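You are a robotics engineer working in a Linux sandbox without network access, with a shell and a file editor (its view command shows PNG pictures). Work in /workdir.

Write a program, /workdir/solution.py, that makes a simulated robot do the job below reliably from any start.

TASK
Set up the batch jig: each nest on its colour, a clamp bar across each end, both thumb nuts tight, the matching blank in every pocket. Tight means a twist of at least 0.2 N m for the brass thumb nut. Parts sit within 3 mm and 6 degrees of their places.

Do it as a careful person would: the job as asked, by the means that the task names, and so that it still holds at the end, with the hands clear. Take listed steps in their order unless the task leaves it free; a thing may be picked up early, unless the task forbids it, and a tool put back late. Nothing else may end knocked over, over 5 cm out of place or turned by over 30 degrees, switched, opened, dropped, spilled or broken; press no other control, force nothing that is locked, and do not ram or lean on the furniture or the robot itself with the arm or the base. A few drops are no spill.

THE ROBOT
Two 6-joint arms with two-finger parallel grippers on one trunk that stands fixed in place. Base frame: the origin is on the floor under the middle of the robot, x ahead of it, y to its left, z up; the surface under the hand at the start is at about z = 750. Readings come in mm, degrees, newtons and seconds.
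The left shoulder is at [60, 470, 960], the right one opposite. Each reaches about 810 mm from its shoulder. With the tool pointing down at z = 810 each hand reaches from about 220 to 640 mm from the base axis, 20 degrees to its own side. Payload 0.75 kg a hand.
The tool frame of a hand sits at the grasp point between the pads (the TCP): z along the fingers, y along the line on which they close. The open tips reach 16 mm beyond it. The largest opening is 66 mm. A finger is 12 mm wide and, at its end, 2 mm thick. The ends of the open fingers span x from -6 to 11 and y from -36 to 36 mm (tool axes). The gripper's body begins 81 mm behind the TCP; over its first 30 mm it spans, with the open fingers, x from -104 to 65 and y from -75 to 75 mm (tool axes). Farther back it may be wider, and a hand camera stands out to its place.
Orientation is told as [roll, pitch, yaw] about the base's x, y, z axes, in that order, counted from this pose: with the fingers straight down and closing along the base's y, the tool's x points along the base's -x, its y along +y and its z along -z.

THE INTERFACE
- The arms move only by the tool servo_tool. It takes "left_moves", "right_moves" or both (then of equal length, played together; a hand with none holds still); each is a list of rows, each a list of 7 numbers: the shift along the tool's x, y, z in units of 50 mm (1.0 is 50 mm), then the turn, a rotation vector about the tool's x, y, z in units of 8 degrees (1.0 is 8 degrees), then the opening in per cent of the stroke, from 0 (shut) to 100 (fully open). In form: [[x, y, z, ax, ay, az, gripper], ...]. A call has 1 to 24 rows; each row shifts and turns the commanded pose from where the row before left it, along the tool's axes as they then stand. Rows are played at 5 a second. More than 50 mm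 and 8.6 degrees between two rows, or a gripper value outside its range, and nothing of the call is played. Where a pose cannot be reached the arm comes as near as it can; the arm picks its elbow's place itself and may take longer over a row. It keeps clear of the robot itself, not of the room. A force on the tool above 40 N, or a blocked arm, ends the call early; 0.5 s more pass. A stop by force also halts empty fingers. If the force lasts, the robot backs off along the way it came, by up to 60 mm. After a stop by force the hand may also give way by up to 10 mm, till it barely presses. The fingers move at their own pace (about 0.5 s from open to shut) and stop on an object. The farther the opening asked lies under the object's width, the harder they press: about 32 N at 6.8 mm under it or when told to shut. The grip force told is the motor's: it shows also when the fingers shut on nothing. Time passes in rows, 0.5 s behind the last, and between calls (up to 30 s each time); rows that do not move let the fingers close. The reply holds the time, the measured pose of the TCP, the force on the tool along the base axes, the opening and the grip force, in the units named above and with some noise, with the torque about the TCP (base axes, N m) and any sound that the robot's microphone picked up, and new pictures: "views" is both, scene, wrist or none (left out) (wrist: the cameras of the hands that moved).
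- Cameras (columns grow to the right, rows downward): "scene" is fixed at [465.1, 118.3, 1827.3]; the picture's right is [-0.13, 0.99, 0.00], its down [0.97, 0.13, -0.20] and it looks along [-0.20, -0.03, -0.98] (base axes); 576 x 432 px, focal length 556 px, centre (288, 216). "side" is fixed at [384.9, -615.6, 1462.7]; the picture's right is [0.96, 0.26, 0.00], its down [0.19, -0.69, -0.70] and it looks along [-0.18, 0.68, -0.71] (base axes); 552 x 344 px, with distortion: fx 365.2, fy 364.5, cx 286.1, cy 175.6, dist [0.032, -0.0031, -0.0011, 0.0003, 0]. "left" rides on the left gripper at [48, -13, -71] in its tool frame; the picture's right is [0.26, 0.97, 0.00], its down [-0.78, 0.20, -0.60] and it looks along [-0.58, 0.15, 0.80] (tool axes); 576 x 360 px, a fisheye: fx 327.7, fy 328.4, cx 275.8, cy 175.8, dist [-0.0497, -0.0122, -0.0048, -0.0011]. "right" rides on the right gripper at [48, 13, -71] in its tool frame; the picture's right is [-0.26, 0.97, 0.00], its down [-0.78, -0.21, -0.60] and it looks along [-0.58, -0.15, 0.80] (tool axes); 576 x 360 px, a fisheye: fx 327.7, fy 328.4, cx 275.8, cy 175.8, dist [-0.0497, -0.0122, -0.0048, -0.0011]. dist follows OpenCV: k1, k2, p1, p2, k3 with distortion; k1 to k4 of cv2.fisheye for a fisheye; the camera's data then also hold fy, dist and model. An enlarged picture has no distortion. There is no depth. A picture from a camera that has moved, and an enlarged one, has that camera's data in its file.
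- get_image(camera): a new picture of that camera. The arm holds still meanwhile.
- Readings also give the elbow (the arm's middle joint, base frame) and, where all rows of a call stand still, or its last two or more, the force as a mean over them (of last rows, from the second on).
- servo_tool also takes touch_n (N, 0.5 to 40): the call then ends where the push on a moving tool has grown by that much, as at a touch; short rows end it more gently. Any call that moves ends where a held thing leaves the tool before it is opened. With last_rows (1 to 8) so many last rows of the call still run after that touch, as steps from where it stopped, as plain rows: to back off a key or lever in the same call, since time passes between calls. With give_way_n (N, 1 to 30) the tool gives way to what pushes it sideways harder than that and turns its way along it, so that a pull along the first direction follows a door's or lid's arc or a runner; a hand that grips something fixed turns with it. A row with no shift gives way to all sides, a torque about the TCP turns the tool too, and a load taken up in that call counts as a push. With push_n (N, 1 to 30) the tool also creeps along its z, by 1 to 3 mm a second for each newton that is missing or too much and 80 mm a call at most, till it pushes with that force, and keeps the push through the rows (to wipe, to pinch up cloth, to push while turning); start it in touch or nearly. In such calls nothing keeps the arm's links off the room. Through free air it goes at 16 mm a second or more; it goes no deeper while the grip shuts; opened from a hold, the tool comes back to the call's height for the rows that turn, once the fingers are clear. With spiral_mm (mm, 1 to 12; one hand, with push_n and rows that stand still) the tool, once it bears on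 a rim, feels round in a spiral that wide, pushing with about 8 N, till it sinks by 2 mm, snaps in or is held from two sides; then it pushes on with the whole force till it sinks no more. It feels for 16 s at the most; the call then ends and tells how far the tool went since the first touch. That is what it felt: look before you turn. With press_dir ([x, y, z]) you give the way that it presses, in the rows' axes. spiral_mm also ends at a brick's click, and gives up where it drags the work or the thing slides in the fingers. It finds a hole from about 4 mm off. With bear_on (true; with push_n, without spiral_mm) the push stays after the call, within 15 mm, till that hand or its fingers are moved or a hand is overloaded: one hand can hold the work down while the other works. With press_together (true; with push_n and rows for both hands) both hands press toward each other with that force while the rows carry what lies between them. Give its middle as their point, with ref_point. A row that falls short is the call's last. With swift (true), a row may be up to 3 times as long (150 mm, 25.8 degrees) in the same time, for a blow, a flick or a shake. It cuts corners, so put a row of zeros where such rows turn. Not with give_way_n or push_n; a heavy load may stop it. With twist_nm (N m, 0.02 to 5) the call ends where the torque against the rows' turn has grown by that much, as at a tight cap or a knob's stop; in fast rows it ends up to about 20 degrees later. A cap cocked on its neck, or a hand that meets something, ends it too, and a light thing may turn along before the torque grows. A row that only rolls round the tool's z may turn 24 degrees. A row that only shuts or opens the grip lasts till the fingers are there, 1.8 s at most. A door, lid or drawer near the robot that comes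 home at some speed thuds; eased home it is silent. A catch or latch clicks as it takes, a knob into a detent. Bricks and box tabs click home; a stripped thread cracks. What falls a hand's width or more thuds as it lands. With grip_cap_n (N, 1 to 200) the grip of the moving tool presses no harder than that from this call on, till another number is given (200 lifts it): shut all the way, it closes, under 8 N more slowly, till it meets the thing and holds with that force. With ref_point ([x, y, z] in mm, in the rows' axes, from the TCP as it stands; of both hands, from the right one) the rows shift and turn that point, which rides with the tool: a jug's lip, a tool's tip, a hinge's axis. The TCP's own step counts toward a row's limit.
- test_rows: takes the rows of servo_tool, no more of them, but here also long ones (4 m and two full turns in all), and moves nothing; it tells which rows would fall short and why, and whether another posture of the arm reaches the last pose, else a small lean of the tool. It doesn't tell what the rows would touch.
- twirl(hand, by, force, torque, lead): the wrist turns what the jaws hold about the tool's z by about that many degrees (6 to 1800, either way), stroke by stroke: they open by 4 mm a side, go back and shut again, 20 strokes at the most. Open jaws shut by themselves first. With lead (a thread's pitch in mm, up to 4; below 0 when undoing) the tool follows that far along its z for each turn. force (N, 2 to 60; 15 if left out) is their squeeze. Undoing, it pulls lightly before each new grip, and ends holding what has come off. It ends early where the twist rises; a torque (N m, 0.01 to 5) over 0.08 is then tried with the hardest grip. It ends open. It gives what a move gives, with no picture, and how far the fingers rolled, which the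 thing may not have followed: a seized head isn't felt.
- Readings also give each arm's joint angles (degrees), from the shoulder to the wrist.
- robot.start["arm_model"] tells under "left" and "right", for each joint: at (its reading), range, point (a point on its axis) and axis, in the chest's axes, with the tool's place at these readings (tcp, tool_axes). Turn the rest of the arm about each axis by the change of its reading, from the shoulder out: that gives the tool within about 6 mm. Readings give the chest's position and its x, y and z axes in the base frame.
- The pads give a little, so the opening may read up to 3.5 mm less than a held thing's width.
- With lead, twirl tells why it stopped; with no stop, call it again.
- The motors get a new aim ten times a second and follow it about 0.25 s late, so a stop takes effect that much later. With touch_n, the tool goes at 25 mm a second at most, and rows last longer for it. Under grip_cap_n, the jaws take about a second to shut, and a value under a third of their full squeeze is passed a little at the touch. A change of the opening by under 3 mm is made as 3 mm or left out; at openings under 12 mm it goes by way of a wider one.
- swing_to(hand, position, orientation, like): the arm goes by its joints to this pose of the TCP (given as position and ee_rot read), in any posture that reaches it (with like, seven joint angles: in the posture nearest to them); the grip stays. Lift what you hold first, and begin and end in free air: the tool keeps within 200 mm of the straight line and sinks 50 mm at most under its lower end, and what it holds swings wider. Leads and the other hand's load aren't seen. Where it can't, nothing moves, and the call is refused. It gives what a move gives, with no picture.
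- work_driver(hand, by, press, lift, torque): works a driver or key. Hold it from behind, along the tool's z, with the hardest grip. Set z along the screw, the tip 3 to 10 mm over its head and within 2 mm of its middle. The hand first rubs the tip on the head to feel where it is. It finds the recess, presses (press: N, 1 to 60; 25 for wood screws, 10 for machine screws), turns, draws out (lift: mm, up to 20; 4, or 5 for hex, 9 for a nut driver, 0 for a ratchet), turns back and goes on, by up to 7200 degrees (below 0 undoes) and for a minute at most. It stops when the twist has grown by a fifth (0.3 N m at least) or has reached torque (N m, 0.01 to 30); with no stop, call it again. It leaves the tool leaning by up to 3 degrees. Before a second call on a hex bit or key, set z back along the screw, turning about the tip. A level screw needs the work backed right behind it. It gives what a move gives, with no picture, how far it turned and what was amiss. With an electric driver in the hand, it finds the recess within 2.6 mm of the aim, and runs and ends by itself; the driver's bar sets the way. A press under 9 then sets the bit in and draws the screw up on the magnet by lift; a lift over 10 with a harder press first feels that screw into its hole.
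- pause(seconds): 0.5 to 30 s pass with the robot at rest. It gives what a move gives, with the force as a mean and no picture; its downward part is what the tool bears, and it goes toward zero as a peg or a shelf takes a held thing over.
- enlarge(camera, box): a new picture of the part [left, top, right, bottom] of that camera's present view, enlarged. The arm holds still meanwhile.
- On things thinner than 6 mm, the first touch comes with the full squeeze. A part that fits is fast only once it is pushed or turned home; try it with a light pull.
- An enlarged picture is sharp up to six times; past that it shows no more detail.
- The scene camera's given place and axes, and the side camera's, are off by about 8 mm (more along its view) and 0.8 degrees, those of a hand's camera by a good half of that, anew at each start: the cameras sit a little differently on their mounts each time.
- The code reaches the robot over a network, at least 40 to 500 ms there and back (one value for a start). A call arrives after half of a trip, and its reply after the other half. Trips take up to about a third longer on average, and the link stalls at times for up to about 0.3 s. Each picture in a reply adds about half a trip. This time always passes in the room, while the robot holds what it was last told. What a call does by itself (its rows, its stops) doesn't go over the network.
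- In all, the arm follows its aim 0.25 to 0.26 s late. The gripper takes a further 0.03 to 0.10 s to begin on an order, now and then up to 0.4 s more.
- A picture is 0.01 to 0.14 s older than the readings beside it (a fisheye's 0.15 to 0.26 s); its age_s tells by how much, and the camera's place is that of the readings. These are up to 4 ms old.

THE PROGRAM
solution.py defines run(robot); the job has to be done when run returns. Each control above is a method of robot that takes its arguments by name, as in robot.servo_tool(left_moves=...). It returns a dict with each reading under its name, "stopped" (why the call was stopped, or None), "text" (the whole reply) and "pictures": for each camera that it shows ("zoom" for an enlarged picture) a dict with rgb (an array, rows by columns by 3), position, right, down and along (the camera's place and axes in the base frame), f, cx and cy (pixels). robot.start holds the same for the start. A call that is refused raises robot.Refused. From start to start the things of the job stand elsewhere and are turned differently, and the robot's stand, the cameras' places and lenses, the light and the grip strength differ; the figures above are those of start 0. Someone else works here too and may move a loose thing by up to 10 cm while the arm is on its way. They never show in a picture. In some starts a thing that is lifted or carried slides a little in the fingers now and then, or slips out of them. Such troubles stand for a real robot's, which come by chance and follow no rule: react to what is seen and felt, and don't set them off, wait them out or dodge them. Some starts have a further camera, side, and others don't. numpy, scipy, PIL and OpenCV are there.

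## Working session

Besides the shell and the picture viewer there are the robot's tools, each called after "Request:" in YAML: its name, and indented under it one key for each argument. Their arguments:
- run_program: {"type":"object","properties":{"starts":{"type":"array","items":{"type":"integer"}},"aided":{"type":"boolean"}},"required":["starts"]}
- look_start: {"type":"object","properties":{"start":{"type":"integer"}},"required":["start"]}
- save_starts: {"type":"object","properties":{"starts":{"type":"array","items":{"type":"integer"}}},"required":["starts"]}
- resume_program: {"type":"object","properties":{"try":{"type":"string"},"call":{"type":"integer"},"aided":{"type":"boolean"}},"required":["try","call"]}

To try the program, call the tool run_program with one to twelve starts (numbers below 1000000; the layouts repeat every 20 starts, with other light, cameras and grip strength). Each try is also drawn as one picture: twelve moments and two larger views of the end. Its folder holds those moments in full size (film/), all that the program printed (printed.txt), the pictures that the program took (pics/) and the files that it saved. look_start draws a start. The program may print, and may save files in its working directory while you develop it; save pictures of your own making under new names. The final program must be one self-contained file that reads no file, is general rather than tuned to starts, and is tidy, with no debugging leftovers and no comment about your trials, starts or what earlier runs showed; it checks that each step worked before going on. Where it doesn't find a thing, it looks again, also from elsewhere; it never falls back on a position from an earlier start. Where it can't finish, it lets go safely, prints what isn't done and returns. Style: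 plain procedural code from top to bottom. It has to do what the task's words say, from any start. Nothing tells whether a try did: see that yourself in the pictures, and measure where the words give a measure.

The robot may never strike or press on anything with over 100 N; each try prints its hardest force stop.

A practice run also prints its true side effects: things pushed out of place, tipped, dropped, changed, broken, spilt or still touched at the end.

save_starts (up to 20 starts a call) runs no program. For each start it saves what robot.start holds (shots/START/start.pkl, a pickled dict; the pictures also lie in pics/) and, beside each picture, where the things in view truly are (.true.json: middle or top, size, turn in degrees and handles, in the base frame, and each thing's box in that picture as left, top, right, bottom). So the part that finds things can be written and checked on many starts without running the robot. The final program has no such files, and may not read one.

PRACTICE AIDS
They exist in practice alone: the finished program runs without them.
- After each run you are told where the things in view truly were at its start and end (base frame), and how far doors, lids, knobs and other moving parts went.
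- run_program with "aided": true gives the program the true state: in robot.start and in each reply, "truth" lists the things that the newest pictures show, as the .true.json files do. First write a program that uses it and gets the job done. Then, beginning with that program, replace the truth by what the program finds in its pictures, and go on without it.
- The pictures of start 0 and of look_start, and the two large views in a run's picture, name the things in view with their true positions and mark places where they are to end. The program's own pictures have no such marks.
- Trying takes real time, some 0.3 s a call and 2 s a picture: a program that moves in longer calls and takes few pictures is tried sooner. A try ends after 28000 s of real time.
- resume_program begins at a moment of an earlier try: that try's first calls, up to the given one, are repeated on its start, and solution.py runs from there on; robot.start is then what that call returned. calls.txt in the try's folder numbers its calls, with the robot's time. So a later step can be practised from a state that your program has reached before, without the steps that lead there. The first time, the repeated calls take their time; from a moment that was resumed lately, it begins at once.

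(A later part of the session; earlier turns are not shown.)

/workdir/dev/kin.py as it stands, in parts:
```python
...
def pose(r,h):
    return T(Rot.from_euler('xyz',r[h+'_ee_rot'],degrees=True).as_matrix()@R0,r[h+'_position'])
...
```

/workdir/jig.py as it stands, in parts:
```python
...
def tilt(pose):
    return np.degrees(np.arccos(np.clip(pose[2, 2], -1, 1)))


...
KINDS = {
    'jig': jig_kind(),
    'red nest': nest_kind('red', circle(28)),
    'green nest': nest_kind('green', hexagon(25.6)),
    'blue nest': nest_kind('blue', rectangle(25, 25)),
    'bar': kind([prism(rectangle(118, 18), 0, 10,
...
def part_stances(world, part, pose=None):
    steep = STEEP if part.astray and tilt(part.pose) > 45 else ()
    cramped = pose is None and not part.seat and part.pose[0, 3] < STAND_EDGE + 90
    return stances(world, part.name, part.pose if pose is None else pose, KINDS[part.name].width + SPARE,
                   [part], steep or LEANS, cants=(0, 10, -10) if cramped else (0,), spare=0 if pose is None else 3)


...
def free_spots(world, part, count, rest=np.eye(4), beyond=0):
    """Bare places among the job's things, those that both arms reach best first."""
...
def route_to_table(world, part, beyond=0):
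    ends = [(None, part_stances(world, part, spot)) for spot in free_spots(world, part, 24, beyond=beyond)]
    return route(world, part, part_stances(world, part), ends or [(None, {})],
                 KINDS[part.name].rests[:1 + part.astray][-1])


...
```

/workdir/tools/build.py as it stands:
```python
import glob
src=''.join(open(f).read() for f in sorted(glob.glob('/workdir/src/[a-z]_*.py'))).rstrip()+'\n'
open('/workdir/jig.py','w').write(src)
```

View /workdir/view/a.png

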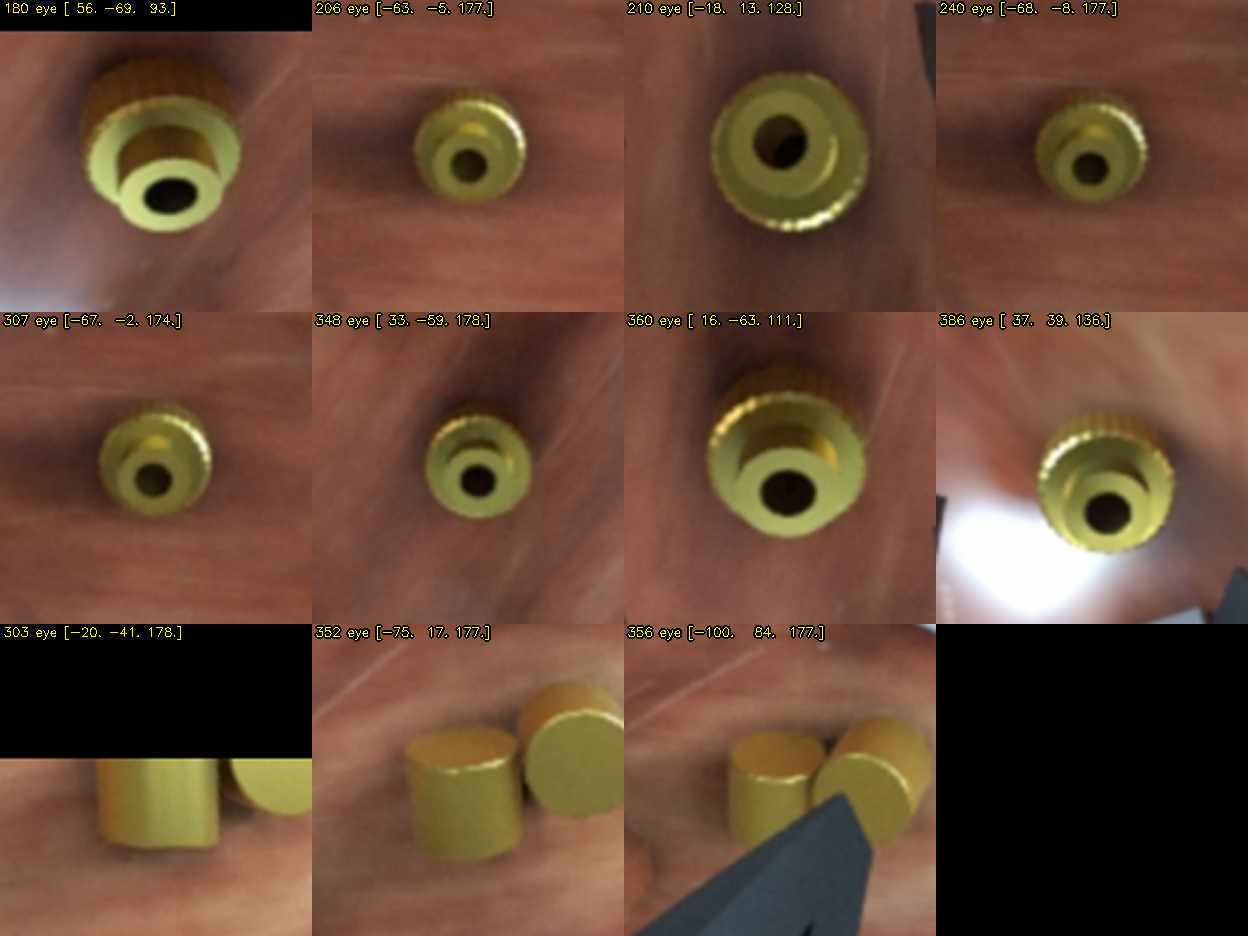

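```bash
cd /workdir; cat > tools/an67.py <<'E'
import sys,re,os,glob,pickle,numpy as np
for r in sorted(glob.glob('/workdir/runs/0[2-9]*_*/log.txt')):
    run=r.split('/')[-2]; L=open(r).read().split('\n')
    if not os.path.exists(r[:-7]+'calls.pkl'): continue
    C={c[0]:c for c in pickle.load(open(r[:-7]+'calls.pkl','rb'))}
    name=None; ev=[]
    for i,l in enumerate(L):
        m=re.search(r" pick (\S+(?: nest)?) \[",l)
        if m: name=m[1]
        if 'STOPPED' in l and 'left the tool' in l or 'has slipped' in l and 'TROUBLE' in l:
            n=int(l.split()[0]); c=C[n]; arm='left' if 'left hand' in l else 'right'
            pos=c[3].get(arm+'_position')
            sc=[k for k in sorted(C) if k>n and C[k][1]=='get_image' and C[k][2].get('camera')=='scene']
            odd=''
            if sc and 'truth' in C[sc[0]][3]:
                T=[t for t in C[sc[0]][3]['truth'] if name.split()[0] in t['name']]
                if T and pos:
                    t=min(T,key=lambda t:np.hypot(t['centre'][0]-pos[0],t['centre'][1]-pos[1])-200*(t['tilt']>10)); odd='%s z%s tilt %s d %.0f'%(t['centre'][:2],t['foot_top_z'],t['tilt'],np.hypot(t['centre'][0]-pos[0],t['centre'][1]-pos[1]))
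            print(run,n,name,c[1],pos,odd)
E
python tools/an67.py
```

```text
024_start7 303 nut swing_to [448.9, -43.7, 853.5] 
026_start0 121 red nest swing_to [395.8, 187.3, 865.9] [393.0, 190.0] z[772.0, 802.0] tilt 32 d 4
026_start10 412 nut swing_to [388.4, 0.0, 837.1] [376.0, 1.0] z[775.0, 817.0] tilt 62 d 12
026_start2 411 nut get_image None 
026_start6 436 nut swing_to [380.2, 103.5, 846.6] [356.0, -192.0] z[750.0, 771.0] tilt 0 d 296
026_start6 643 nut swing_to [491.9, -321.3, 834.7] [499.0, -336.0] z[747.0, 779.0] tilt 90 d 16
029_start11 1322 seal swing_to [329.7, -498.7, 1073.8] [541.0, -222.0] z[750.0, 774.0] tilt 0 d 348
029_start11 1790 seal swing_to [501.2, -24.9, 865.2] [444.0, 40.0] z[766.0, 791.0] tilt 1 d 87
032_start11 156 blue nest servo_tool [487.0, 45.8, 843.4] [487.0, 69.0] z[774.0, 784.0] tilt 0 d 23
032_start11 281 bar swing_to [516.6, -345.2, 805.4] [488.0, -349.0] z[750.0, 760.0] tilt 0 d 29
032_start11 461 nut servo_tool [512.4, -476.3, 817.2] [490.0, -44.0] z[784.0, 805.0] tilt 0 d 433
032_start11 1075 seal servo_tool [416.3, -150.0, 831.0] [409.0, -195.0] z[750.0, 774.0] tilt 0 d 46
032_start16 125 red nest servo_tool [406.1, 329.8, 826.5] [405.0, 367.0] z[750.0, 760.0] tilt 0 d 37
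034_start302 281 bar swing_to [361.5, -14.4, 802.3] [353.0, -31.0] z[750.0, 760.0] tilt 0 d 19
034_start302 901 cube swing_to [364.0, 24.5, 813.4] [361.0, 32.0] z[750.0, 774.0] tilt 0 d 8
034_start304 198 red nest servo_tool [350.8, 341.0, 811.2] [347.0, 336.0] z[750.0, 760.0] tilt 0 d 6
034_start304 408 nut servo_tool [323.6, -255.8, 818.9] [323.0, -262.0] z[750.0, 771.0] tilt 0 d 6
034_start305 284 bar swing_to [397.4, 239.9, 809.3] [404.0, 224.0] z[750.0, 760.0] tilt 0 d 17
034_start315 149 blue nest servo_tool [473.9, 387.3, 823.6] [460.0, 435.0] z[750.0, 760.0] tilt 0 d 50
034_start315 935 seal swing_to [532.5, -16.5, 813.9] [533.0, -11.0] z[750.0, 774.0] tilt 0 d 6
035_start16 152 nut servo_tool [384.4, -220.4, 826.8] [440.0, 274.0] z[791.0, 812.0] tilt 0 d 498
035_start16 275 seal servo_tool [421.7, -155.3, 818.1] [376.0, -104.0] z[748.0, 780.0] tilt 90 d 69
035_start16 320 cube swing_to [311.3, -52.6, 818.6] [316.0, -48.0] z[750.0, 774.0] tilt 0 d 7
035_start6 224 seal servo_tool [417.2, -62.3, 822.5] [417.0, -67.0] z[750.0, 774.0] tilt 0 d 5
035_start9 459 seal swing_to [359.7, 92.8, 819.1] [338.0, 89.0] z[750.0, 774.0] tilt 0 d 22
```

```bash
cd /workdir; cat > tools/an68.py <<'E'
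from dv import *
for n in (206,240,307):
    w=pickle.load(open('/workdir/runs/035_start16/ck/%04d.pkl'%n,'rb'))
    p=[p for p in w.parts if p.name=='nut' and not p.seat][0]
    print(n,p.pose[:3,3],tilt(p.pose),p.astray,w.doubt)
    st=part_stances(w,p); print('  start',{k:round(v.cost,1) for k,v in st.items()})
    sp=free_spots(w,p,48,KINDS['nut'].rests[1]); print('  spots',len(sp),np.unique(np.array([s[:2,3] for s in sp]).round(-1),axis=0).tolist())
    print('  between',[{k[:2]:round(v.cost,1) for k,v in part_stances(w,p,s).items()} for s in sp])
    t=time.time(); r=route_to_table(w,p); print('  ',r.cost,time.time()-t)
E
python tools/an68.py
```

```text
206 [ 402.8  -299.65  773.2 ] 178.03865555308002 True 0.6
  start {('right', 135, 0): np.float64(0.3), ('right', -135, 0): np.float64(0.3), ('right', 180, 0): np.float64(0.1)}
  spots 48 [[280.0, 30.0], [280.0, 70.0], [290.0, 50.0], [290.0, 60.0], [290.0, 90.0], [300.0, 20.0], [300.0, 30.0], [300.0, 60.0], [300.0, 70.0], [300.0, 90.0], [310.0, 20.0], [310.0, 30.0], [310.0, 50.0], [310.0, 70.0], [310.0, 90.0], [320.0, -20.0], [320.0, -10.0], [320.0, 20.0], [320.0, 30.0], [320.0, 50.0], [330.0, -50.0], [330.0, -40.0], [330.0, -20.0], [330.0, -0.0], [330.0, 20.0], [340.0, -40.0], [340.0, -10.0], [340.0, 30.0], [340.0, 70.0], [350.0, 20.0], [350.0, 30.0], [360.0, 0.0], [360.0, 30.0], [370.0, 10.0], [370.0, 20.0], [370.0, 30.0], [390.0, 20.0], [390.0, 30.0], [400.0, 40.0], [410.0, 30.0]]
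  between [{('left', -45): np.float64(1.1), ('left', 90): np.float64(0.6), ('left', -90): np.float64(0.3), ('right', -45): np.float64(1.2), ('right', 90): np.float64(0.5), ('right', -90): np.float64(0.5)}, {}, {}, {('left', 90): np.float64(0.4), ('left', -90): np.float64(0.3), ('right', 90): np.float64(1.1), ('right', -90): np.float64(0.3)}, {('left', -90): np.float64(3.4), ('left', 135): np.float64(2.8), ('left', -135): np.float64(2.5), ('right', -90): np.float64(4.8)}, {}, {('left', 90): np.float64(3.6), ('left', -90): np.float64(3.6)}, {('left', 90): np.float64(0.1), ('left', -90): np.float64(0.1), ('left', 135): np.float64(0.9), ('right', 90): np.float64(0.5), ('right', -90): np.float64(0.4), ('right', 135): np.float64(0.8)}, {('left', 90): np.float64(1.6), ('left', -90): np.float64(1.5), ('right', 90): np.float64(1.3), ('right', -90): np.float64(2.6)}, {}, {('left', 90): np.float64(0.4), ('left', -90): np.float64(0.3), ('left', 135): np.float64(1.2), ('right', 90): np.float64(0.6), ('right', -90): np.float64(0.6), ('right', 135): np.float64(3.1)}, {('left', 90): np.float64(0.4), ('left', -90): np.float64(1.9), ('right', -45): np.float64(1.3), ('right', 90): np.float64(0.6), ('right', -90): np.float64(0.3)}, {('left', 135): np.float64(2.1)}, {}, {('left', 90): np.float64(0.5), ('left', -90): np.float64(0.5), ('right', 90): np.float64(0.6), ('right', -90): np.float64(0.4)}, {('left', -45): np.float64(1.6), ('left', 90): np.float64(0.4), ('left', -90): np.float64(0.3), ('right', 90): np.float64(0.0), ('right', -90): np.float64(0.3), ('right', 135): np.float64(2.1), ('right', -135): np.float64(2.4)}, {('left', -45): np.float64(1.9), ('left', 90): np.float64(2.2), ('left', -90): np.float64(0.9), ('right', 90): np.float64(0.5), ('right', -90): np.float64(0.5)}, {('left',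 -45): np.float64(0.8), ('left', 90): np.float64(0.0), ('left', -90): np.float64(0.1), ('right', -45): np.float64(2.7), ('right', 90): np.float64(0.4), ('right', -90): np.float64(0.6)}, {('left', 90): np.float64(0.1), ('left', -90): np.float64(0.3), ('left', 135): np.float64(1.2), ('right', 45): np.float64(2.3), ('right', -45): np.float64(1.9), ('right', 90): np.float64(0.7), ('right', -90): np.float64(0.6)}, {('left', 90): np.float64(0.1), ('left', -90): np.float64(1.7), ('left', 135): np.float64(2.4), ('right', 90): np.float64(0.4), ('right', -90): np.float64(0.2)}, {}, {}, {('left', 90): np.float64(1.4), ('right', 90): np.float64(1.8)}, {('left', 90): np.float64(0.4), ('left', -90): np.float64(0.5), ('left', 135): np.float64(0.8), ('right', 90): np.float64(0.5), ('right', -90): np.float64(0.5), ('right', 135): np.float64(1.1)}, {('left', -45): np.float64(1.2), ('left', 90): np.float64(0.5), ('left', -90): np.float64(0.4), ('right', 90): np.float64(1.0), ('right', -90): np.float64(0.7)}, {('left', 90): np.float64(2.1), ('left', -90): np.float64(0.1), ('right', 90): np.float64(0.4), ('right', -90): np.float64(0.4), ('right', 135): np.float64(3.0)}, {('left', 45): np.float64(2.2), ('left', -45): np.float64(1.0), ('left', 90): np.float64(3.9), ('left', -90): np.float64(3.5), ('right', 45): np.float64(1.6), ('right', -45): np.float64(0.7)}, {}, {('left', 90): np.float64(0.5), ('left', -90): np.float64(0.3), ('left', 135): np.float64(1.6), ('right', 90): np.float64(0.6), ('right', -90): np.float64(0.9)}, {('left', 90): np.float64(0.3), ('left', -90): np.float64(0.0), ('right', 90): np.float64(1.7), ('right', -90): np.float64(1.6)}, {('left', 90): np.float64(0.5), ('left', -90): np.float64(2.3), ('left', 135): np.float64(5.4), ('left', -135): np.float64(3.3), ('right', 45):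 np.float64(2.2), ('right', -45): np.float64(1.6), ('right', 90): np.float64(2.5), ('right', -90): np.float64(2.8)}, {('left', 90): np.float64(0.2), ('left', -90): np.float64(0.4), ('right', 90): np.float64(2.5), ('right', -90): np.float64(2.2)}, {('left', 90): np.float64(2.6), ('left', -90): np.float64(2.8), ('right', 90): np.float64(2.8), ('right', -90): np.float64(2.5)}, {('left', -45): np.float64(1.8), ('left', 90): np.float64(2.6), ('left', -90): np.float64(3.8), ('right', 90): np.float64(2.8), ('right', -90): np.float64(3.8)}, {('left', 90): np.float64(0.1), ('left', -90): np.float64(0.2), ('left', 135): np.float64(1.3), ('right', 90): np.float64(2.3), ('right', -90): np.float64(2.5), ('right', 135): np.float64(2.2)}, {('left', -45): np.float64(0.8), ('left', 90): np.float64(0.6), ('left', -90): np.float64(0.3), ('left', 135): np.float64(0.7), ('right', 90): np.float64(2.5), ('right', -90): np.float64(3.7), ('right', 135): np.float64(2.1)}, {('left', 90): np.float64(0.6), ('left', -90): np.float64(0.4), ('left', 135): np.float64(0.8), ('left', -135): np.float64(1.0), ('right', 135): np.float64(0.9), ('right', -135): np.float64(0.6)}, {('left', -90): np.float64(4.1), ('right', -90): np.float64(3.6)}, {('left', 90): np.float64(0.6), ('left', -90): np.float64(0.8)}, {('left', -45): np.float64(1.1), ('left', 90): np.float64(0.6), ('left', -90): np.float64(0.5), ('right', -45): np.float64(0.9), ('right', 90): np.float64(2.1), ('right', -90): np.float64(2.0)}, {('left', -45): np.float64(1.7), ('left', 90): np.float64(0.5), ('left', -90): np.float64(0.4), ('right', -90): np.float64(4.8), ('right', 135): np.float64(2.2)}, {('left', 90): np.float64(2.1), ('left', -90): np.float64(0.4), ('right', 90): np.float64(2.4), ('right', -90): np.float64(2.5)}, {('left', -45): np.float64(0.5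), ('left', 90): np.float64(0.6), ('left', -90): np.float64(0.4), ('left', 135): np.float64(2.0), ('right', -45): np.float64(2.0)}, {('left', 90): np.float64(0.3), ('left', -90): np.float64(0.3), ('left', 135): np.float64(1.7), ('right', -45): np.float64(2.2), ('right', 90): np.float64(5.0)}, {('left', 90): np.float64(0.4), ('left', -90): np.float64(2.2), ('right', 90): np.float64(2.2), ('right', -90): np.float64(2.5)}, {}, {('left', 90): np.float64(0.8), ('left', -90): np.float64(0.3)}, {('left', 90): np.float64(3.7)}]
   9.751996638183748 2.112825870513916
240 [ 403.14 -299.75  772.31] 177.6545056286127 True 0.8999999999999999
  start {('right', 180, 0): np.float64(0.1)}
  spots 48 [[280.0, 30.0], [280.0, 70.0], [290.0, 50.0], [290.0, 60.0], [290.0, 90.0], [300.0, 20.0], [300.0, 30.0], [300.0, 60.0], [300.0, 70.0], [300.0, 90.0], [310.0, 20.0], [310.0, 30.0], [310.0, 50.0], [310.0, 70.0], [310.0, 90.0], [320.0, -20.0], [320.0, -10.0], [320.0, 20.0], [320.0, 30.0], [320.0, 50.0], [330.0, -50.0], [330.0, -40.0], [330.0, -20.0], [330.0, -0.0], [330.0, 20.0], [340.0, -40.0], [340.0, -10.0], [340.0, 30.0], [340.0, 70.0], [350.0, 20.0], [350.0, 30.0], [360.0, 0.0], [360.0, 30.0], [370.0, 10.0], [370.0, 20.0], [370.0, 30.0], [390.0, 20.0], [390.0, 30.0], [400.0, 40.0], [410.0, 30.0]]
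  between [{('left', -45): np.float64(1.4), ('left', 90): np.float64(0.6), ('left', -90): np.float64(0.6), ('right', -45): np.float64(0.9), ('right', 90): np.float64(0.1), ('right', -90): np.float64(0.4)}, {}, {}, {('left', 90): np.float64(0.9), ('left', -90): np.float64(0.7), ('right', 90): np.float64(1.5), ('right', -90): np.float64(0.5)}, {('left', -90): np.float64(4.2), ('left', 135): np.float64(2.4), ('left', -135): np.float64(2.8), ('right', -90): np.float64(4.7)}, {}, {('left', 90): np.float64(3.6), ('left', -90): np.float64(3.6)}, {('left', 90): np.float64(0.2), ('left', -90): np.float64(0.8), ('left', 135): np.float64(1.4), ('right', 90): np.float64(0.3), ('right', -90): np.float64(0.6), ('right', 135): np.float64(1.1)}, {('left', 90): np.float64(1.8), ('left', -90): np.float64(1.4), ('right', 90): np.float64(1.3), ('right', -90): np.float64(2.9)}, {}, {('left', 90): np.float64(0.9), ('left', -90): np.float64(0.4), ('left', 135): np.float64(1.2), ('right', 90): np.float64(0.2), ('right', -90): np.float64(0.8), ('right', 135): np.float64(3.0)}, {('left', 90): np.float64(0.6), ('left', -90): np.float64(2.5), ('right', -45): np.float64(1.1), ('right', 90): np.float64(0.9), ('right', -90): np.float64(0.3)}, {('left', 135): np.float64(1.8)}, {}, {('left', 90): np.float64(0.3), ('left', -90): np.float64(0.7), ('right', 90): np.float64(0.3), ('right', -90): np.float64(0.1)}, {('left', -45): np.float64(1.7), ('left', 90): np.float64(0.9), ('left', -90): np.float64(0.9), ('right', 90): np.float64(0.7), ('right', -90): np.float64(1.1), ('right', 135): np.float64(2.1), ('right', -135): np.float64(2.7)}, {('left', -45): np.float64(2.4), ('left', 90): np.float64(2.4), ('left', -90): np.float64(1.1), ('right', 90): np.float64(0.8), ('right', -90): np.float64(0.4)}, {('left',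 -45): np.float64(1.3), ('left', 90): np.float64(0.1), ('left', -90): np.float64(0.2), ('right', -45): np.float64(3.0), ('right', 90): np.float64(0.6), ('right', -90): np.float64(0.4)}, {('left', 90): np.float64(0.8), ('left', -90): np.float64(0.4), ('left', 135): np.float64(1.4), ('right', 45): np.float64(2.4), ('right', -45): np.float64(2.0), ('right', 90): np.float64(0.4), ('right', -90): np.float64(0.4)}, {('left', 90): np.float64(0.9), ('left', -90): np.float64(2.0), ('left', 135): np.float64(2.6), ('right', 90): np.float64(0.5), ('right', -90): np.float64(0.6)}, {}, {}, {('left', 90): np.float64(2.0), ('right', 90): np.float64(2.2)}, {('left', 90): np.float64(0.2), ('left', -90): np.float64(0.4), ('left', 135): np.float64(1.4), ('right', 90): np.float64(1.1), ('right', -90): np.float64(0.8), ('right', 135): np.float64(1.4)}, {('left', -45): np.float64(1.3), ('left', 90): np.float64(0.5), ('left', -90): np.float64(1.1), ('right', 90): np.float64(1.2), ('right', -90): np.float64(0.5)}, {('left', 90): np.float64(2.0), ('left', -90): np.float64(0.9), ('right', 90): np.float64(0.5), ('right', -90): np.float64(1.1), ('right', 135): np.float64(2.7)}, {('left', 45): np.float64(1.8), ('left', -45): np.float64(1.6), ('left', 90): np.float64(4.3), ('left', -90): np.float64(3.7), ('right', 45): np.float64(2.3), ('right', -45): np.float64(1.4)}, {}, {('left', 90): np.float64(0.1), ('left', -90): np.float64(0.9), ('left', 135): np.float64(1.9), ('right', 90): np.float64(0.9), ('right', -90): np.float64(1.5)}, {('left', 90): np.float64(0.5), ('left', -90): np.float64(0.5), ('right', 90): np.float64(1.8), ('right', -90): np.float64(1.9)}, {('left', 90): np.float64(1.1), ('left', -90): np.float64(2.8), ('left', 135): np.float64(5.7), ('left', -135): np.float64(3.4), ('right', 45):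 np.float64(2.1), ('right', -45): np.float64(1.6), ('right', 90): np.float64(2.6), ('right', -90): np.float64(2.4)}, {('left', 90): np.float64(0.7), ('left', -90): np.float64(0.5), ('right', 90): np.float64(3.0), ('right', -90): np.float64(2.7)}, {('left', 90): np.float64(2.6), ('left', -90): np.float64(2.9), ('right', 90): np.float64(3.0), ('right', -90): np.float64(2.4)}, {('left', -45): np.float64(2.5), ('left', 90): np.float64(2.6), ('left', -90): np.float64(3.4), ('right', 90): np.float64(2.6), ('right', -90): np.float64(4.3)}, {('left', 90): np.float64(0.7), ('left', -90): np.float64(0.5), ('left', 135): np.float64(1.7), ('right', 90): np.float64(2.8), ('right', -90): np.float64(2.7), ('right', 135): np.float64(2.3)}, {('left', -45): np.float64(0.4), ('left', 90): np.float64(0.9), ('left', -90): np.float64(0.1), ('left', 135): np.float64(0.6), ('right', 90): np.float64(3.3), ('right', -90): np.float64(3.8), ('right', 135): np.float64(2.2)}, {('left', 90): np.float64(0.8), ('left', -90): np.float64(1.1), ('left', 135): np.float64(1.3), ('left', -135): np.float64(0.7), ('right', 135): np.float64(1.2), ('right', -135): np.float64(0.8)}, {('left', -90): np.float64(4.0), ('right', -90): np.float64(3.5)}, {('left', 90): np.float64(0.8), ('left', -90): np.float64(0.8)}, {('left', -45): np.float64(1.0), ('left', 90): np.float64(0.6), ('left', -90): np.float64(0.8), ('right', -45): np.float64(1.3), ('right', 90): np.float64(2.7), ('right', -90): np.float64(2.6)}, {('left', -45): np.float64(2.2), ('left', 90): np.float64(0.6), ('left', -90): np.float64(0.7), ('right', -90): np.float64(5.2), ('right', 135): np.float64(2.5)}, {('left', 90): np.float64(2.3), ('left', -90): np.float64(0.5), ('right', 90): np.float64(2.4), ('right', -90): np.float64(3.0)}, {('left', -45): np.float64(1.1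), ('left', 90): np.float64(0.4), ('left', -90): np.float64(0.4), ('left', 135): np.float64(2.1), ('right', -45): np.float64(2.2)}, {('left', 90): np.float64(0.1), ('left', -90): np.float64(0.7), ('left', 135): np.float64(1.6), ('right', -45): np.float64(1.9), ('right', 90): np.float64(5.0)}, {('left', 90): np.float64(0.9), ('left', -90): np.float64(2.2), ('right', 90): np.float64(2.2), ('right', -90): np.float64(2.4)}, {}, {('left', 90): np.float64(1.1), ('left', -90): np.float64(0.8)}, {('left', 90): np.float64(4.0)}]
   inf 2.105886936187744
307 [ 403.3  -299.7   772.11] 178.03196589949127 True 1.2
  start {('right', 180, 0): np.float64(0.0)}
  spots 48 [[280.0, -10.0], [280.0, 30.0], [290.0, -20.0], [290.0, 0.0], [290.0, 20.0], [290.0, 40.0], [300.0, -20.0], [300.0, -10.0], [300.0, 10.0], [300.0, 20.0], [300.0, 30.0], [300.0, 50.0], [300.0, 70.0], [310.0, -20.0], [310.0, 0.0], [310.0, 20.0], [310.0, 40.0], [320.0, -20.0], [320.0, -10.0], [320.0, 0.0], [320.0, 20.0], [320.0, 30.0], [320.0, 40.0], [330.0, -50.0], [330.0, -40.0], [330.0, -30.0], [330.0, -20.0], [330.0, 10.0], [330.0, 20.0], [330.0, 50.0], [340.0, -30.0], [340.0, -20.0], [340.0, -10.0], [340.0, 0.0], [340.0, 20.0], [340.0, 30.0], [340.0, 40.0], [350.0, -60.0], [350.0, -10.0], [360.0, -20.0], [360.0, 0.0], [370.0, -20.0], [370.0, -10.0], [370.0, 10.0], [370.0, 30.0], [380.0, -20.0], [380.0, 0.0], [410.0, -10.0]]
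  between [{('left', 90): np.float64(0.3), ('left', -90): np.float64(0.8), ('right', 90): np.float64(0.4), ('right', -90): np.float64(0.9)}, {('left', 90): np.float64(0.5), ('left', -90): np.float64(0.6), ('left', 135): np.float64(1.2), ('right', 90): np.float64(0.3), ('right', -90): np.float64(0.4), ('right', 135): np.float64(2.4)}, {('left', -45): np.float64(0.7), ('left', 90): np.float64(1.0), ('left', -90): np.float64(0.8), ('right', 90): np.float64(0.8), ('right', -90): np.float64(1.1)}, {('left', -45): np.float64(1.5), ('left', 90): np.float64(0.4), ('left', -90): np.float64(0.6), ('right', 90): np.float64(0.0), ('right', -90): np.float64(1.3), ('right', 135): np.float64(1.9), ('right', -135): np.float64(1.9)}, {('left', -45): np.float64(2.4), ('left', 90): np.float64(1.5), ('left', -90): np.float64(0.2), ('right', 90): np.float64(0.5), ('right', -90): np.float64(0.2)}, {('left', 90): np.float64(0.3), ('left', -90): np.float64(1.1), ('left', 135): np.float64(1.0), ('right', 90): np.float64(1.3), ('right', -90): np.float64(0.0)}, {('left', 90): np.float64(0.4), ('left', -90): np.float64(0.2), ('left', 135): np.float64(1.5), ('right', 45): np.float64(1.6), ('right', -45): np.float64(2.2), ('right', 90): np.float64(0.7), ('right', -90): np.float64(0.7)}, {('left', 90): np.float64(0.5), ('left', -90): np.float64(1.4), ('left', 135): np.float64(2.8), ('right', 90): np.float64(1.1), ('right', -90): np.float64(1.1)}, {('left', -45): np.float64(0.9), ('left', 90): np.float64(0.6), ('left', -90): np.float64(0.6), ('right', -45): np.float64(0.8), ('right', 90): np.float64(1.0), ('right', -90): np.float64(0.4)}, {('left', 90): np.float64(1.2), ('left', -90): np.float64(0.6), ('right', 90): np.float64(0.6), ('right', -90): np.float64(1.1)}, {('left', 90): np.float64(0.8), ('left',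 -90): np.float64(0.7), ('left', 135): np.float64(1.5), ('right', 90): np.float64(0.7), ('right', -90): np.float64(0.4), ('right', 135): np.float64(1.1)}, {('left', -45): np.float64(0.8), ('left', 90): np.float64(1.0), ('left', -90): np.float64(0.8), ('right', 90): np.float64(0.9), ('right', -90): np.float64(2.1), ('right', -135): np.float64(3.0)}, {('left', -45): np.float64(1.8), ('left', 90): np.float64(1.1), ('left', -90): np.float64(0.5), ('right', 90): np.float64(0.4), ('right', -90): np.float64(0.8), ('right', -135): np.float64(1.9)}, {('left', 90): np.float64(1.8), ('left', -90): np.float64(0.8), ('right', 90): np.float64(1.0), ('right', -90): np.float64(0.1), ('right', 135): np.float64(1.3)}, {('left', 90): np.float64(1.0), ('left', -90): np.float64(0.8), ('left', 135): np.float64(0.7), ('right', 45): np.float64(2.8), ('right', 90): np.float64(1.6), ('right', -90): np.float64(0.5)}, {('left', 90): np.float64(1.2), ('left', -90): np.float64(0.6), ('left', 135): np.float64(1.2), ('right', 45): np.float64(2.2), ('right', 90): np.float64(0.3), ('right', -90): np.float64(1.1)}, {('left', 90): np.float64(0.4), ('left', -90): np.float64(1.8), ('right', -45): np.float64(1.3), ('right', 90): np.float64(0.8), ('right', -90): np.float64(1.1)}, {('left', 90): np.float64(0.2), ('left', -90): np.float64(0.6), ('left', 135): np.float64(1.0), ('right', 90): np.float64(1.0), ('right', -90): np.float64(0.8), ('right', 135): np.float64(3.0)}, {('left', 90): np.float64(0.3), ('left', -90): np.float64(0.5), ('left', 135): np.float64(1.0), ('right', 90): np.float64(1.1), ('right', -90): np.float64(1.0), ('right', 135): np.float64(3.0)}, {('left', -45): np.float64(1.7), ('left', 90): np.float64(1.3), ('left', -90): np.float64(0.1), ('right', 90): np.float64(0.8), ('right', -90): np.float64(1.1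), ('right', 135): np.float64(2.2), ('right', -135): np.float64(2.3)}, {('left', -45): np.float64(2.6), ('left', 90): np.float64(1.7), ('left', -90): np.float64(0.2), ('right', 90): np.float64(0.9), ('right', -90): np.float64(1.1), ('right', 135): np.float64(1.5), ('right', -135): np.float64(1.2)}, {('left', -45): np.float64(1.2), ('left', 90): np.float64(0.5), ('left', -90): np.float64(0.1), ('right', -45): np.float64(3.0), ('right', 90): np.float64(1.5), ('right', -90): np.float64(0.9)}, {('left', 90): np.float64(1.0), ('left', -90): np.float64(1.0), ('left', 135): np.float64(1.8), ('right', 45): np.float64(2.8), ('right', -45): np.float64(1.7), ('right', 90): np.float64(1.1), ('right', -90): np.float64(0.5)}, {('left', 90): np.float64(0.2), ('left', -90): np.float64(2.2), ('left', 135): np.float64(2.1), ('right', 45): np.float64(2.3), ('right', -45): np.float64(0.5), ('right', 90): np.float64(0.8), ('right', -90): np.float64(0.2)}, {('left', 45): np.float64(0.7), ('left', -45): np.float64(0.6), ('left', 90): np.float64(1.0), ('left', -90): np.float64(0.1), ('right', 45): np.float64(1.4), ('right', -45): np.float64(1.1), ('right', 90): np.float64(0.5), ('right', -90): np.float64(1.1)}, {('left', -45): np.float64(0.5), ('left', 90): np.float64(1.1), ('left', -90): np.float64(0.6), ('right', -45): np.float64(1.3), ('right', 90): np.float64(0.2), ('right', -90): np.float64(0.4)}, {('left', 90): np.float64(0.7), ('left', -90): np.float64(0.5), ('left', 135): np.float64(1.5), ('left', -135): np.float64(0.8), ('right', 90): np.float64(0.3), ('right', -90): np.float64(0.3), ('right', 135): np.float64(1.2), ('right', -135): np.float64(1.3)}, {('left', 90): np.float64(0.7), ('left', -90): np.float64(0.7), ('right', 90): np.float64(0.6), ('right', -90): np.float64(1.6)}, {('left',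 90): np.float64(0.4), ('left', -90): np.float64(0.8), ('right', 90): np.float64(1.1), ('right', -90): np.float64(0.2), ('right', -135): np.float64(1.7)}, {('left', 90): np.float64(2.5), ('left', -90): np.float64(1.1), ('right', 90): np.float64(0.9), ('right', -90): np.float64(0.4), ('right', 135): np.float64(1.4)}, {('left', 90): np.float64(0.8), ('left', -90): np.float64(0.3), ('right', 90): np.float64(1.7), ('right', -90): np.float64(1.2)}, {('left', 90): np.float64(0.1), ('left', -90): np.float64(0.6), ('right', 45): np.float64(2.2), ('right', 90): np.float64(0.5), ('right', -90): np.float64(1.1)}, {('left', 90): np.float64(0.7), ('left', -90): np.float64(1.9), ('right', -45): np.float64(1.2), ('right', 90): np.float64(0.7), ('right', -90): np.float64(0.1)}, {('left', 90): np.float64(0.9), ('left', -90): np.float64(0.7), ('left', 135): np.float64(0.8), ('right', 90): np.float64(0.8), ('right', -90): np.float64(0.5), ('right', 135): np.float64(0.4)}, {('left', 90): np.float64(0.3), ('left', -90): np.float64(0.3), ('left', 135): np.float64(1.3), ('right', 90): np.float64(0.4), ('right', -90): np.float64(1.2)}, {('left', 90): np.float64(1.1), ('left', -90): np.float64(0.8), ('right', 90): np.float64(0.6), ('right', -90): np.float64(0.5), ('right', 135): np.float64(1.4)}, {('left', 45): np.float64(3.6), ('left', -45): np.float64(4.5), ('left', 90): np.float64(2.6), ('left', -90): np.float64(0.5), ('right', 90): np.float64(0.3), ('right', -90): np.float64(0.4), ('right', 135): np.float64(1.3), ('right', -135): np.float64(1.2)}, {('left', 45): np.float64(2.3), ('left', -45): np.float64(1.0), ('left', 90): np.float64(0.3), ('left', -90): np.float64(0.7), ('right', 90): np.float64(1.0), ('right', -90): np.float64(0.8)}, {('left', 90): np.float64(0.1), ('left', -90): np.float64(0.3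), ('right', -45): np.float64(1.8), ('right', 90): np.float64(0.8), ('right', -90): np.float64(0.7)}, {('left', 90): np.float64(0.8), ('left', -90): np.float64(2.7), ('left', 135): np.float64(3.9), ('left', -135): np.float64(3.6), ('right', 45): np.float64(1.1), ('right', -45): np.float64(0.7), ('right', 90): np.float64(0.6), ('right', -90): np.float64(0.8)}, {('left', 90): np.float64(1.5), ('left', -90): np.float64(0.8), ('left', 135): np.float64(1.5), ('right', -45): np.float64(4.0), ('right', 90): np.float64(1.8), ('right', -90): np.float64(0.6)}, {('left', 135): np.float64(2.4), ('right', -90): np.float64(4.2)}, {('left', 45): np.float64(1.2), ('left', -45): np.float64(1.6), ('left', 90): np.float64(1.6), ('left', -90): np.float64(1.9), ('right', 45): np.float64(1.1), ('right', -45): np.float64(0.9), ('right', 90): np.float64(0.3), ('right', -90): np.float64(0.9)}, {('left', 90): np.float64(1.1), ('left', -90): np.float64(0.2), ('right', 90): np.float64(2.5), ('right', -90): np.float64(2.1)}, {('left', 45): np.float64(0.8), ('left', -45): np.float64(1.4), ('left', 90): np.float64(0.6), ('left', -90): np.float64(1.1), ('right', 45): np.float64(0.7), ('right', -45): np.float64(0.7), ('right', 90): np.float64(2.2), ('right', -90): np.float64(2.1)}, {('left', 90): np.float64(2.5), ('left', -90): np.float64(2.8), ('right', 90): np.float64(3.1), ('right', -90): np.float64(3.4)}, {('left', -45): np.float64(2.2), ('left', 90): np.float64(2.5), ('left', -90): np.float64(3.9), ('right', 90): np.float64(3.2), ('right', -90): np.float64(3.5)}, {('left', -45): np.float64(1.3), ('left', 90): np.float64(2.5), ('right', 90): np.float64(2.0), ('right', -90): np.float64(3.1)}]
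   inf 2.2095112800598145
```

```bash
cd /workdir; ls; ls src tools dev | head -200; wc -l src/*.py
```

```text
__pycache__
dev
dev_solution.py
jig.py
pics
resume.txt
runs
shots
solution.py
src
start0
tools
view
dev:
__pycache__
cal7.py
e1.py
e10.py
e11.py
e12.py
e13.py
e14.py
e15.py
e16.py
e17.py
e18.py
e19.py
e2.py
e20.py
e3.py
e4.py
e5.py
e6.py
e7.py
e8.py
e9.py
jig_031.py
jig_033.py
kin.py
src_026
src_031
src_032
src_034
src_before_031
vis0.py

src:
a_head.py
b_shapes.py
c_vision.py
d_arms.py
e_calibrate.py
f_survey.py
g_plan.py
h_handle.py
i_seat.py
j_job.py

tools:
__pycache__
an1.py
an10.py
an11.py
an12.py
an13.py
an14.py
an15.py
an16.py
an17.py
an18.py
an19.py
an2.py
an20.py
an21.py
an22.py
an23.py
an24.py
an25.py
an26.py
an27.py
an28.py
an29.py
an3.py
an30.py
an31.py
an32.py
an33.py
an34.py
an35.py
an36.py
an37.py
an38.py
an39.py
an4.py
an40.py
an41.py
an42.py
an43.py
an44.py
an45.py
an46.py
an47.py
an48.py
an49.py
an5.py
an50.py
an51.py
an52.py
an53.py
an54.py
an55.py
an56.py
an57.py
an58.py
an59.py
an6.py
an60.py
an61.py
an62.py
an63.py
an64.py
an65.py
an66.py
an67.py
an68.py
an7.py
an8.py
an9.py
build.py
calls.py
common.py
dv.py
ed.py
endstate.py
layouts.py
meas.py
mont.py
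plot.py
seg.sh
sheet.py
times.py
wrap.py
   72 src/a_head.py
  160 src/b_shapes.py
  249 src/c_vision.py
  271 src/d_arms.py
  114 src/e_calibrate.py
  196 src/f_survey.py
  166 src/g_plan.py
  110 src/h_handle.py
  254 src/i_seat.py
   96 src/j_job.py
 1688 total
```

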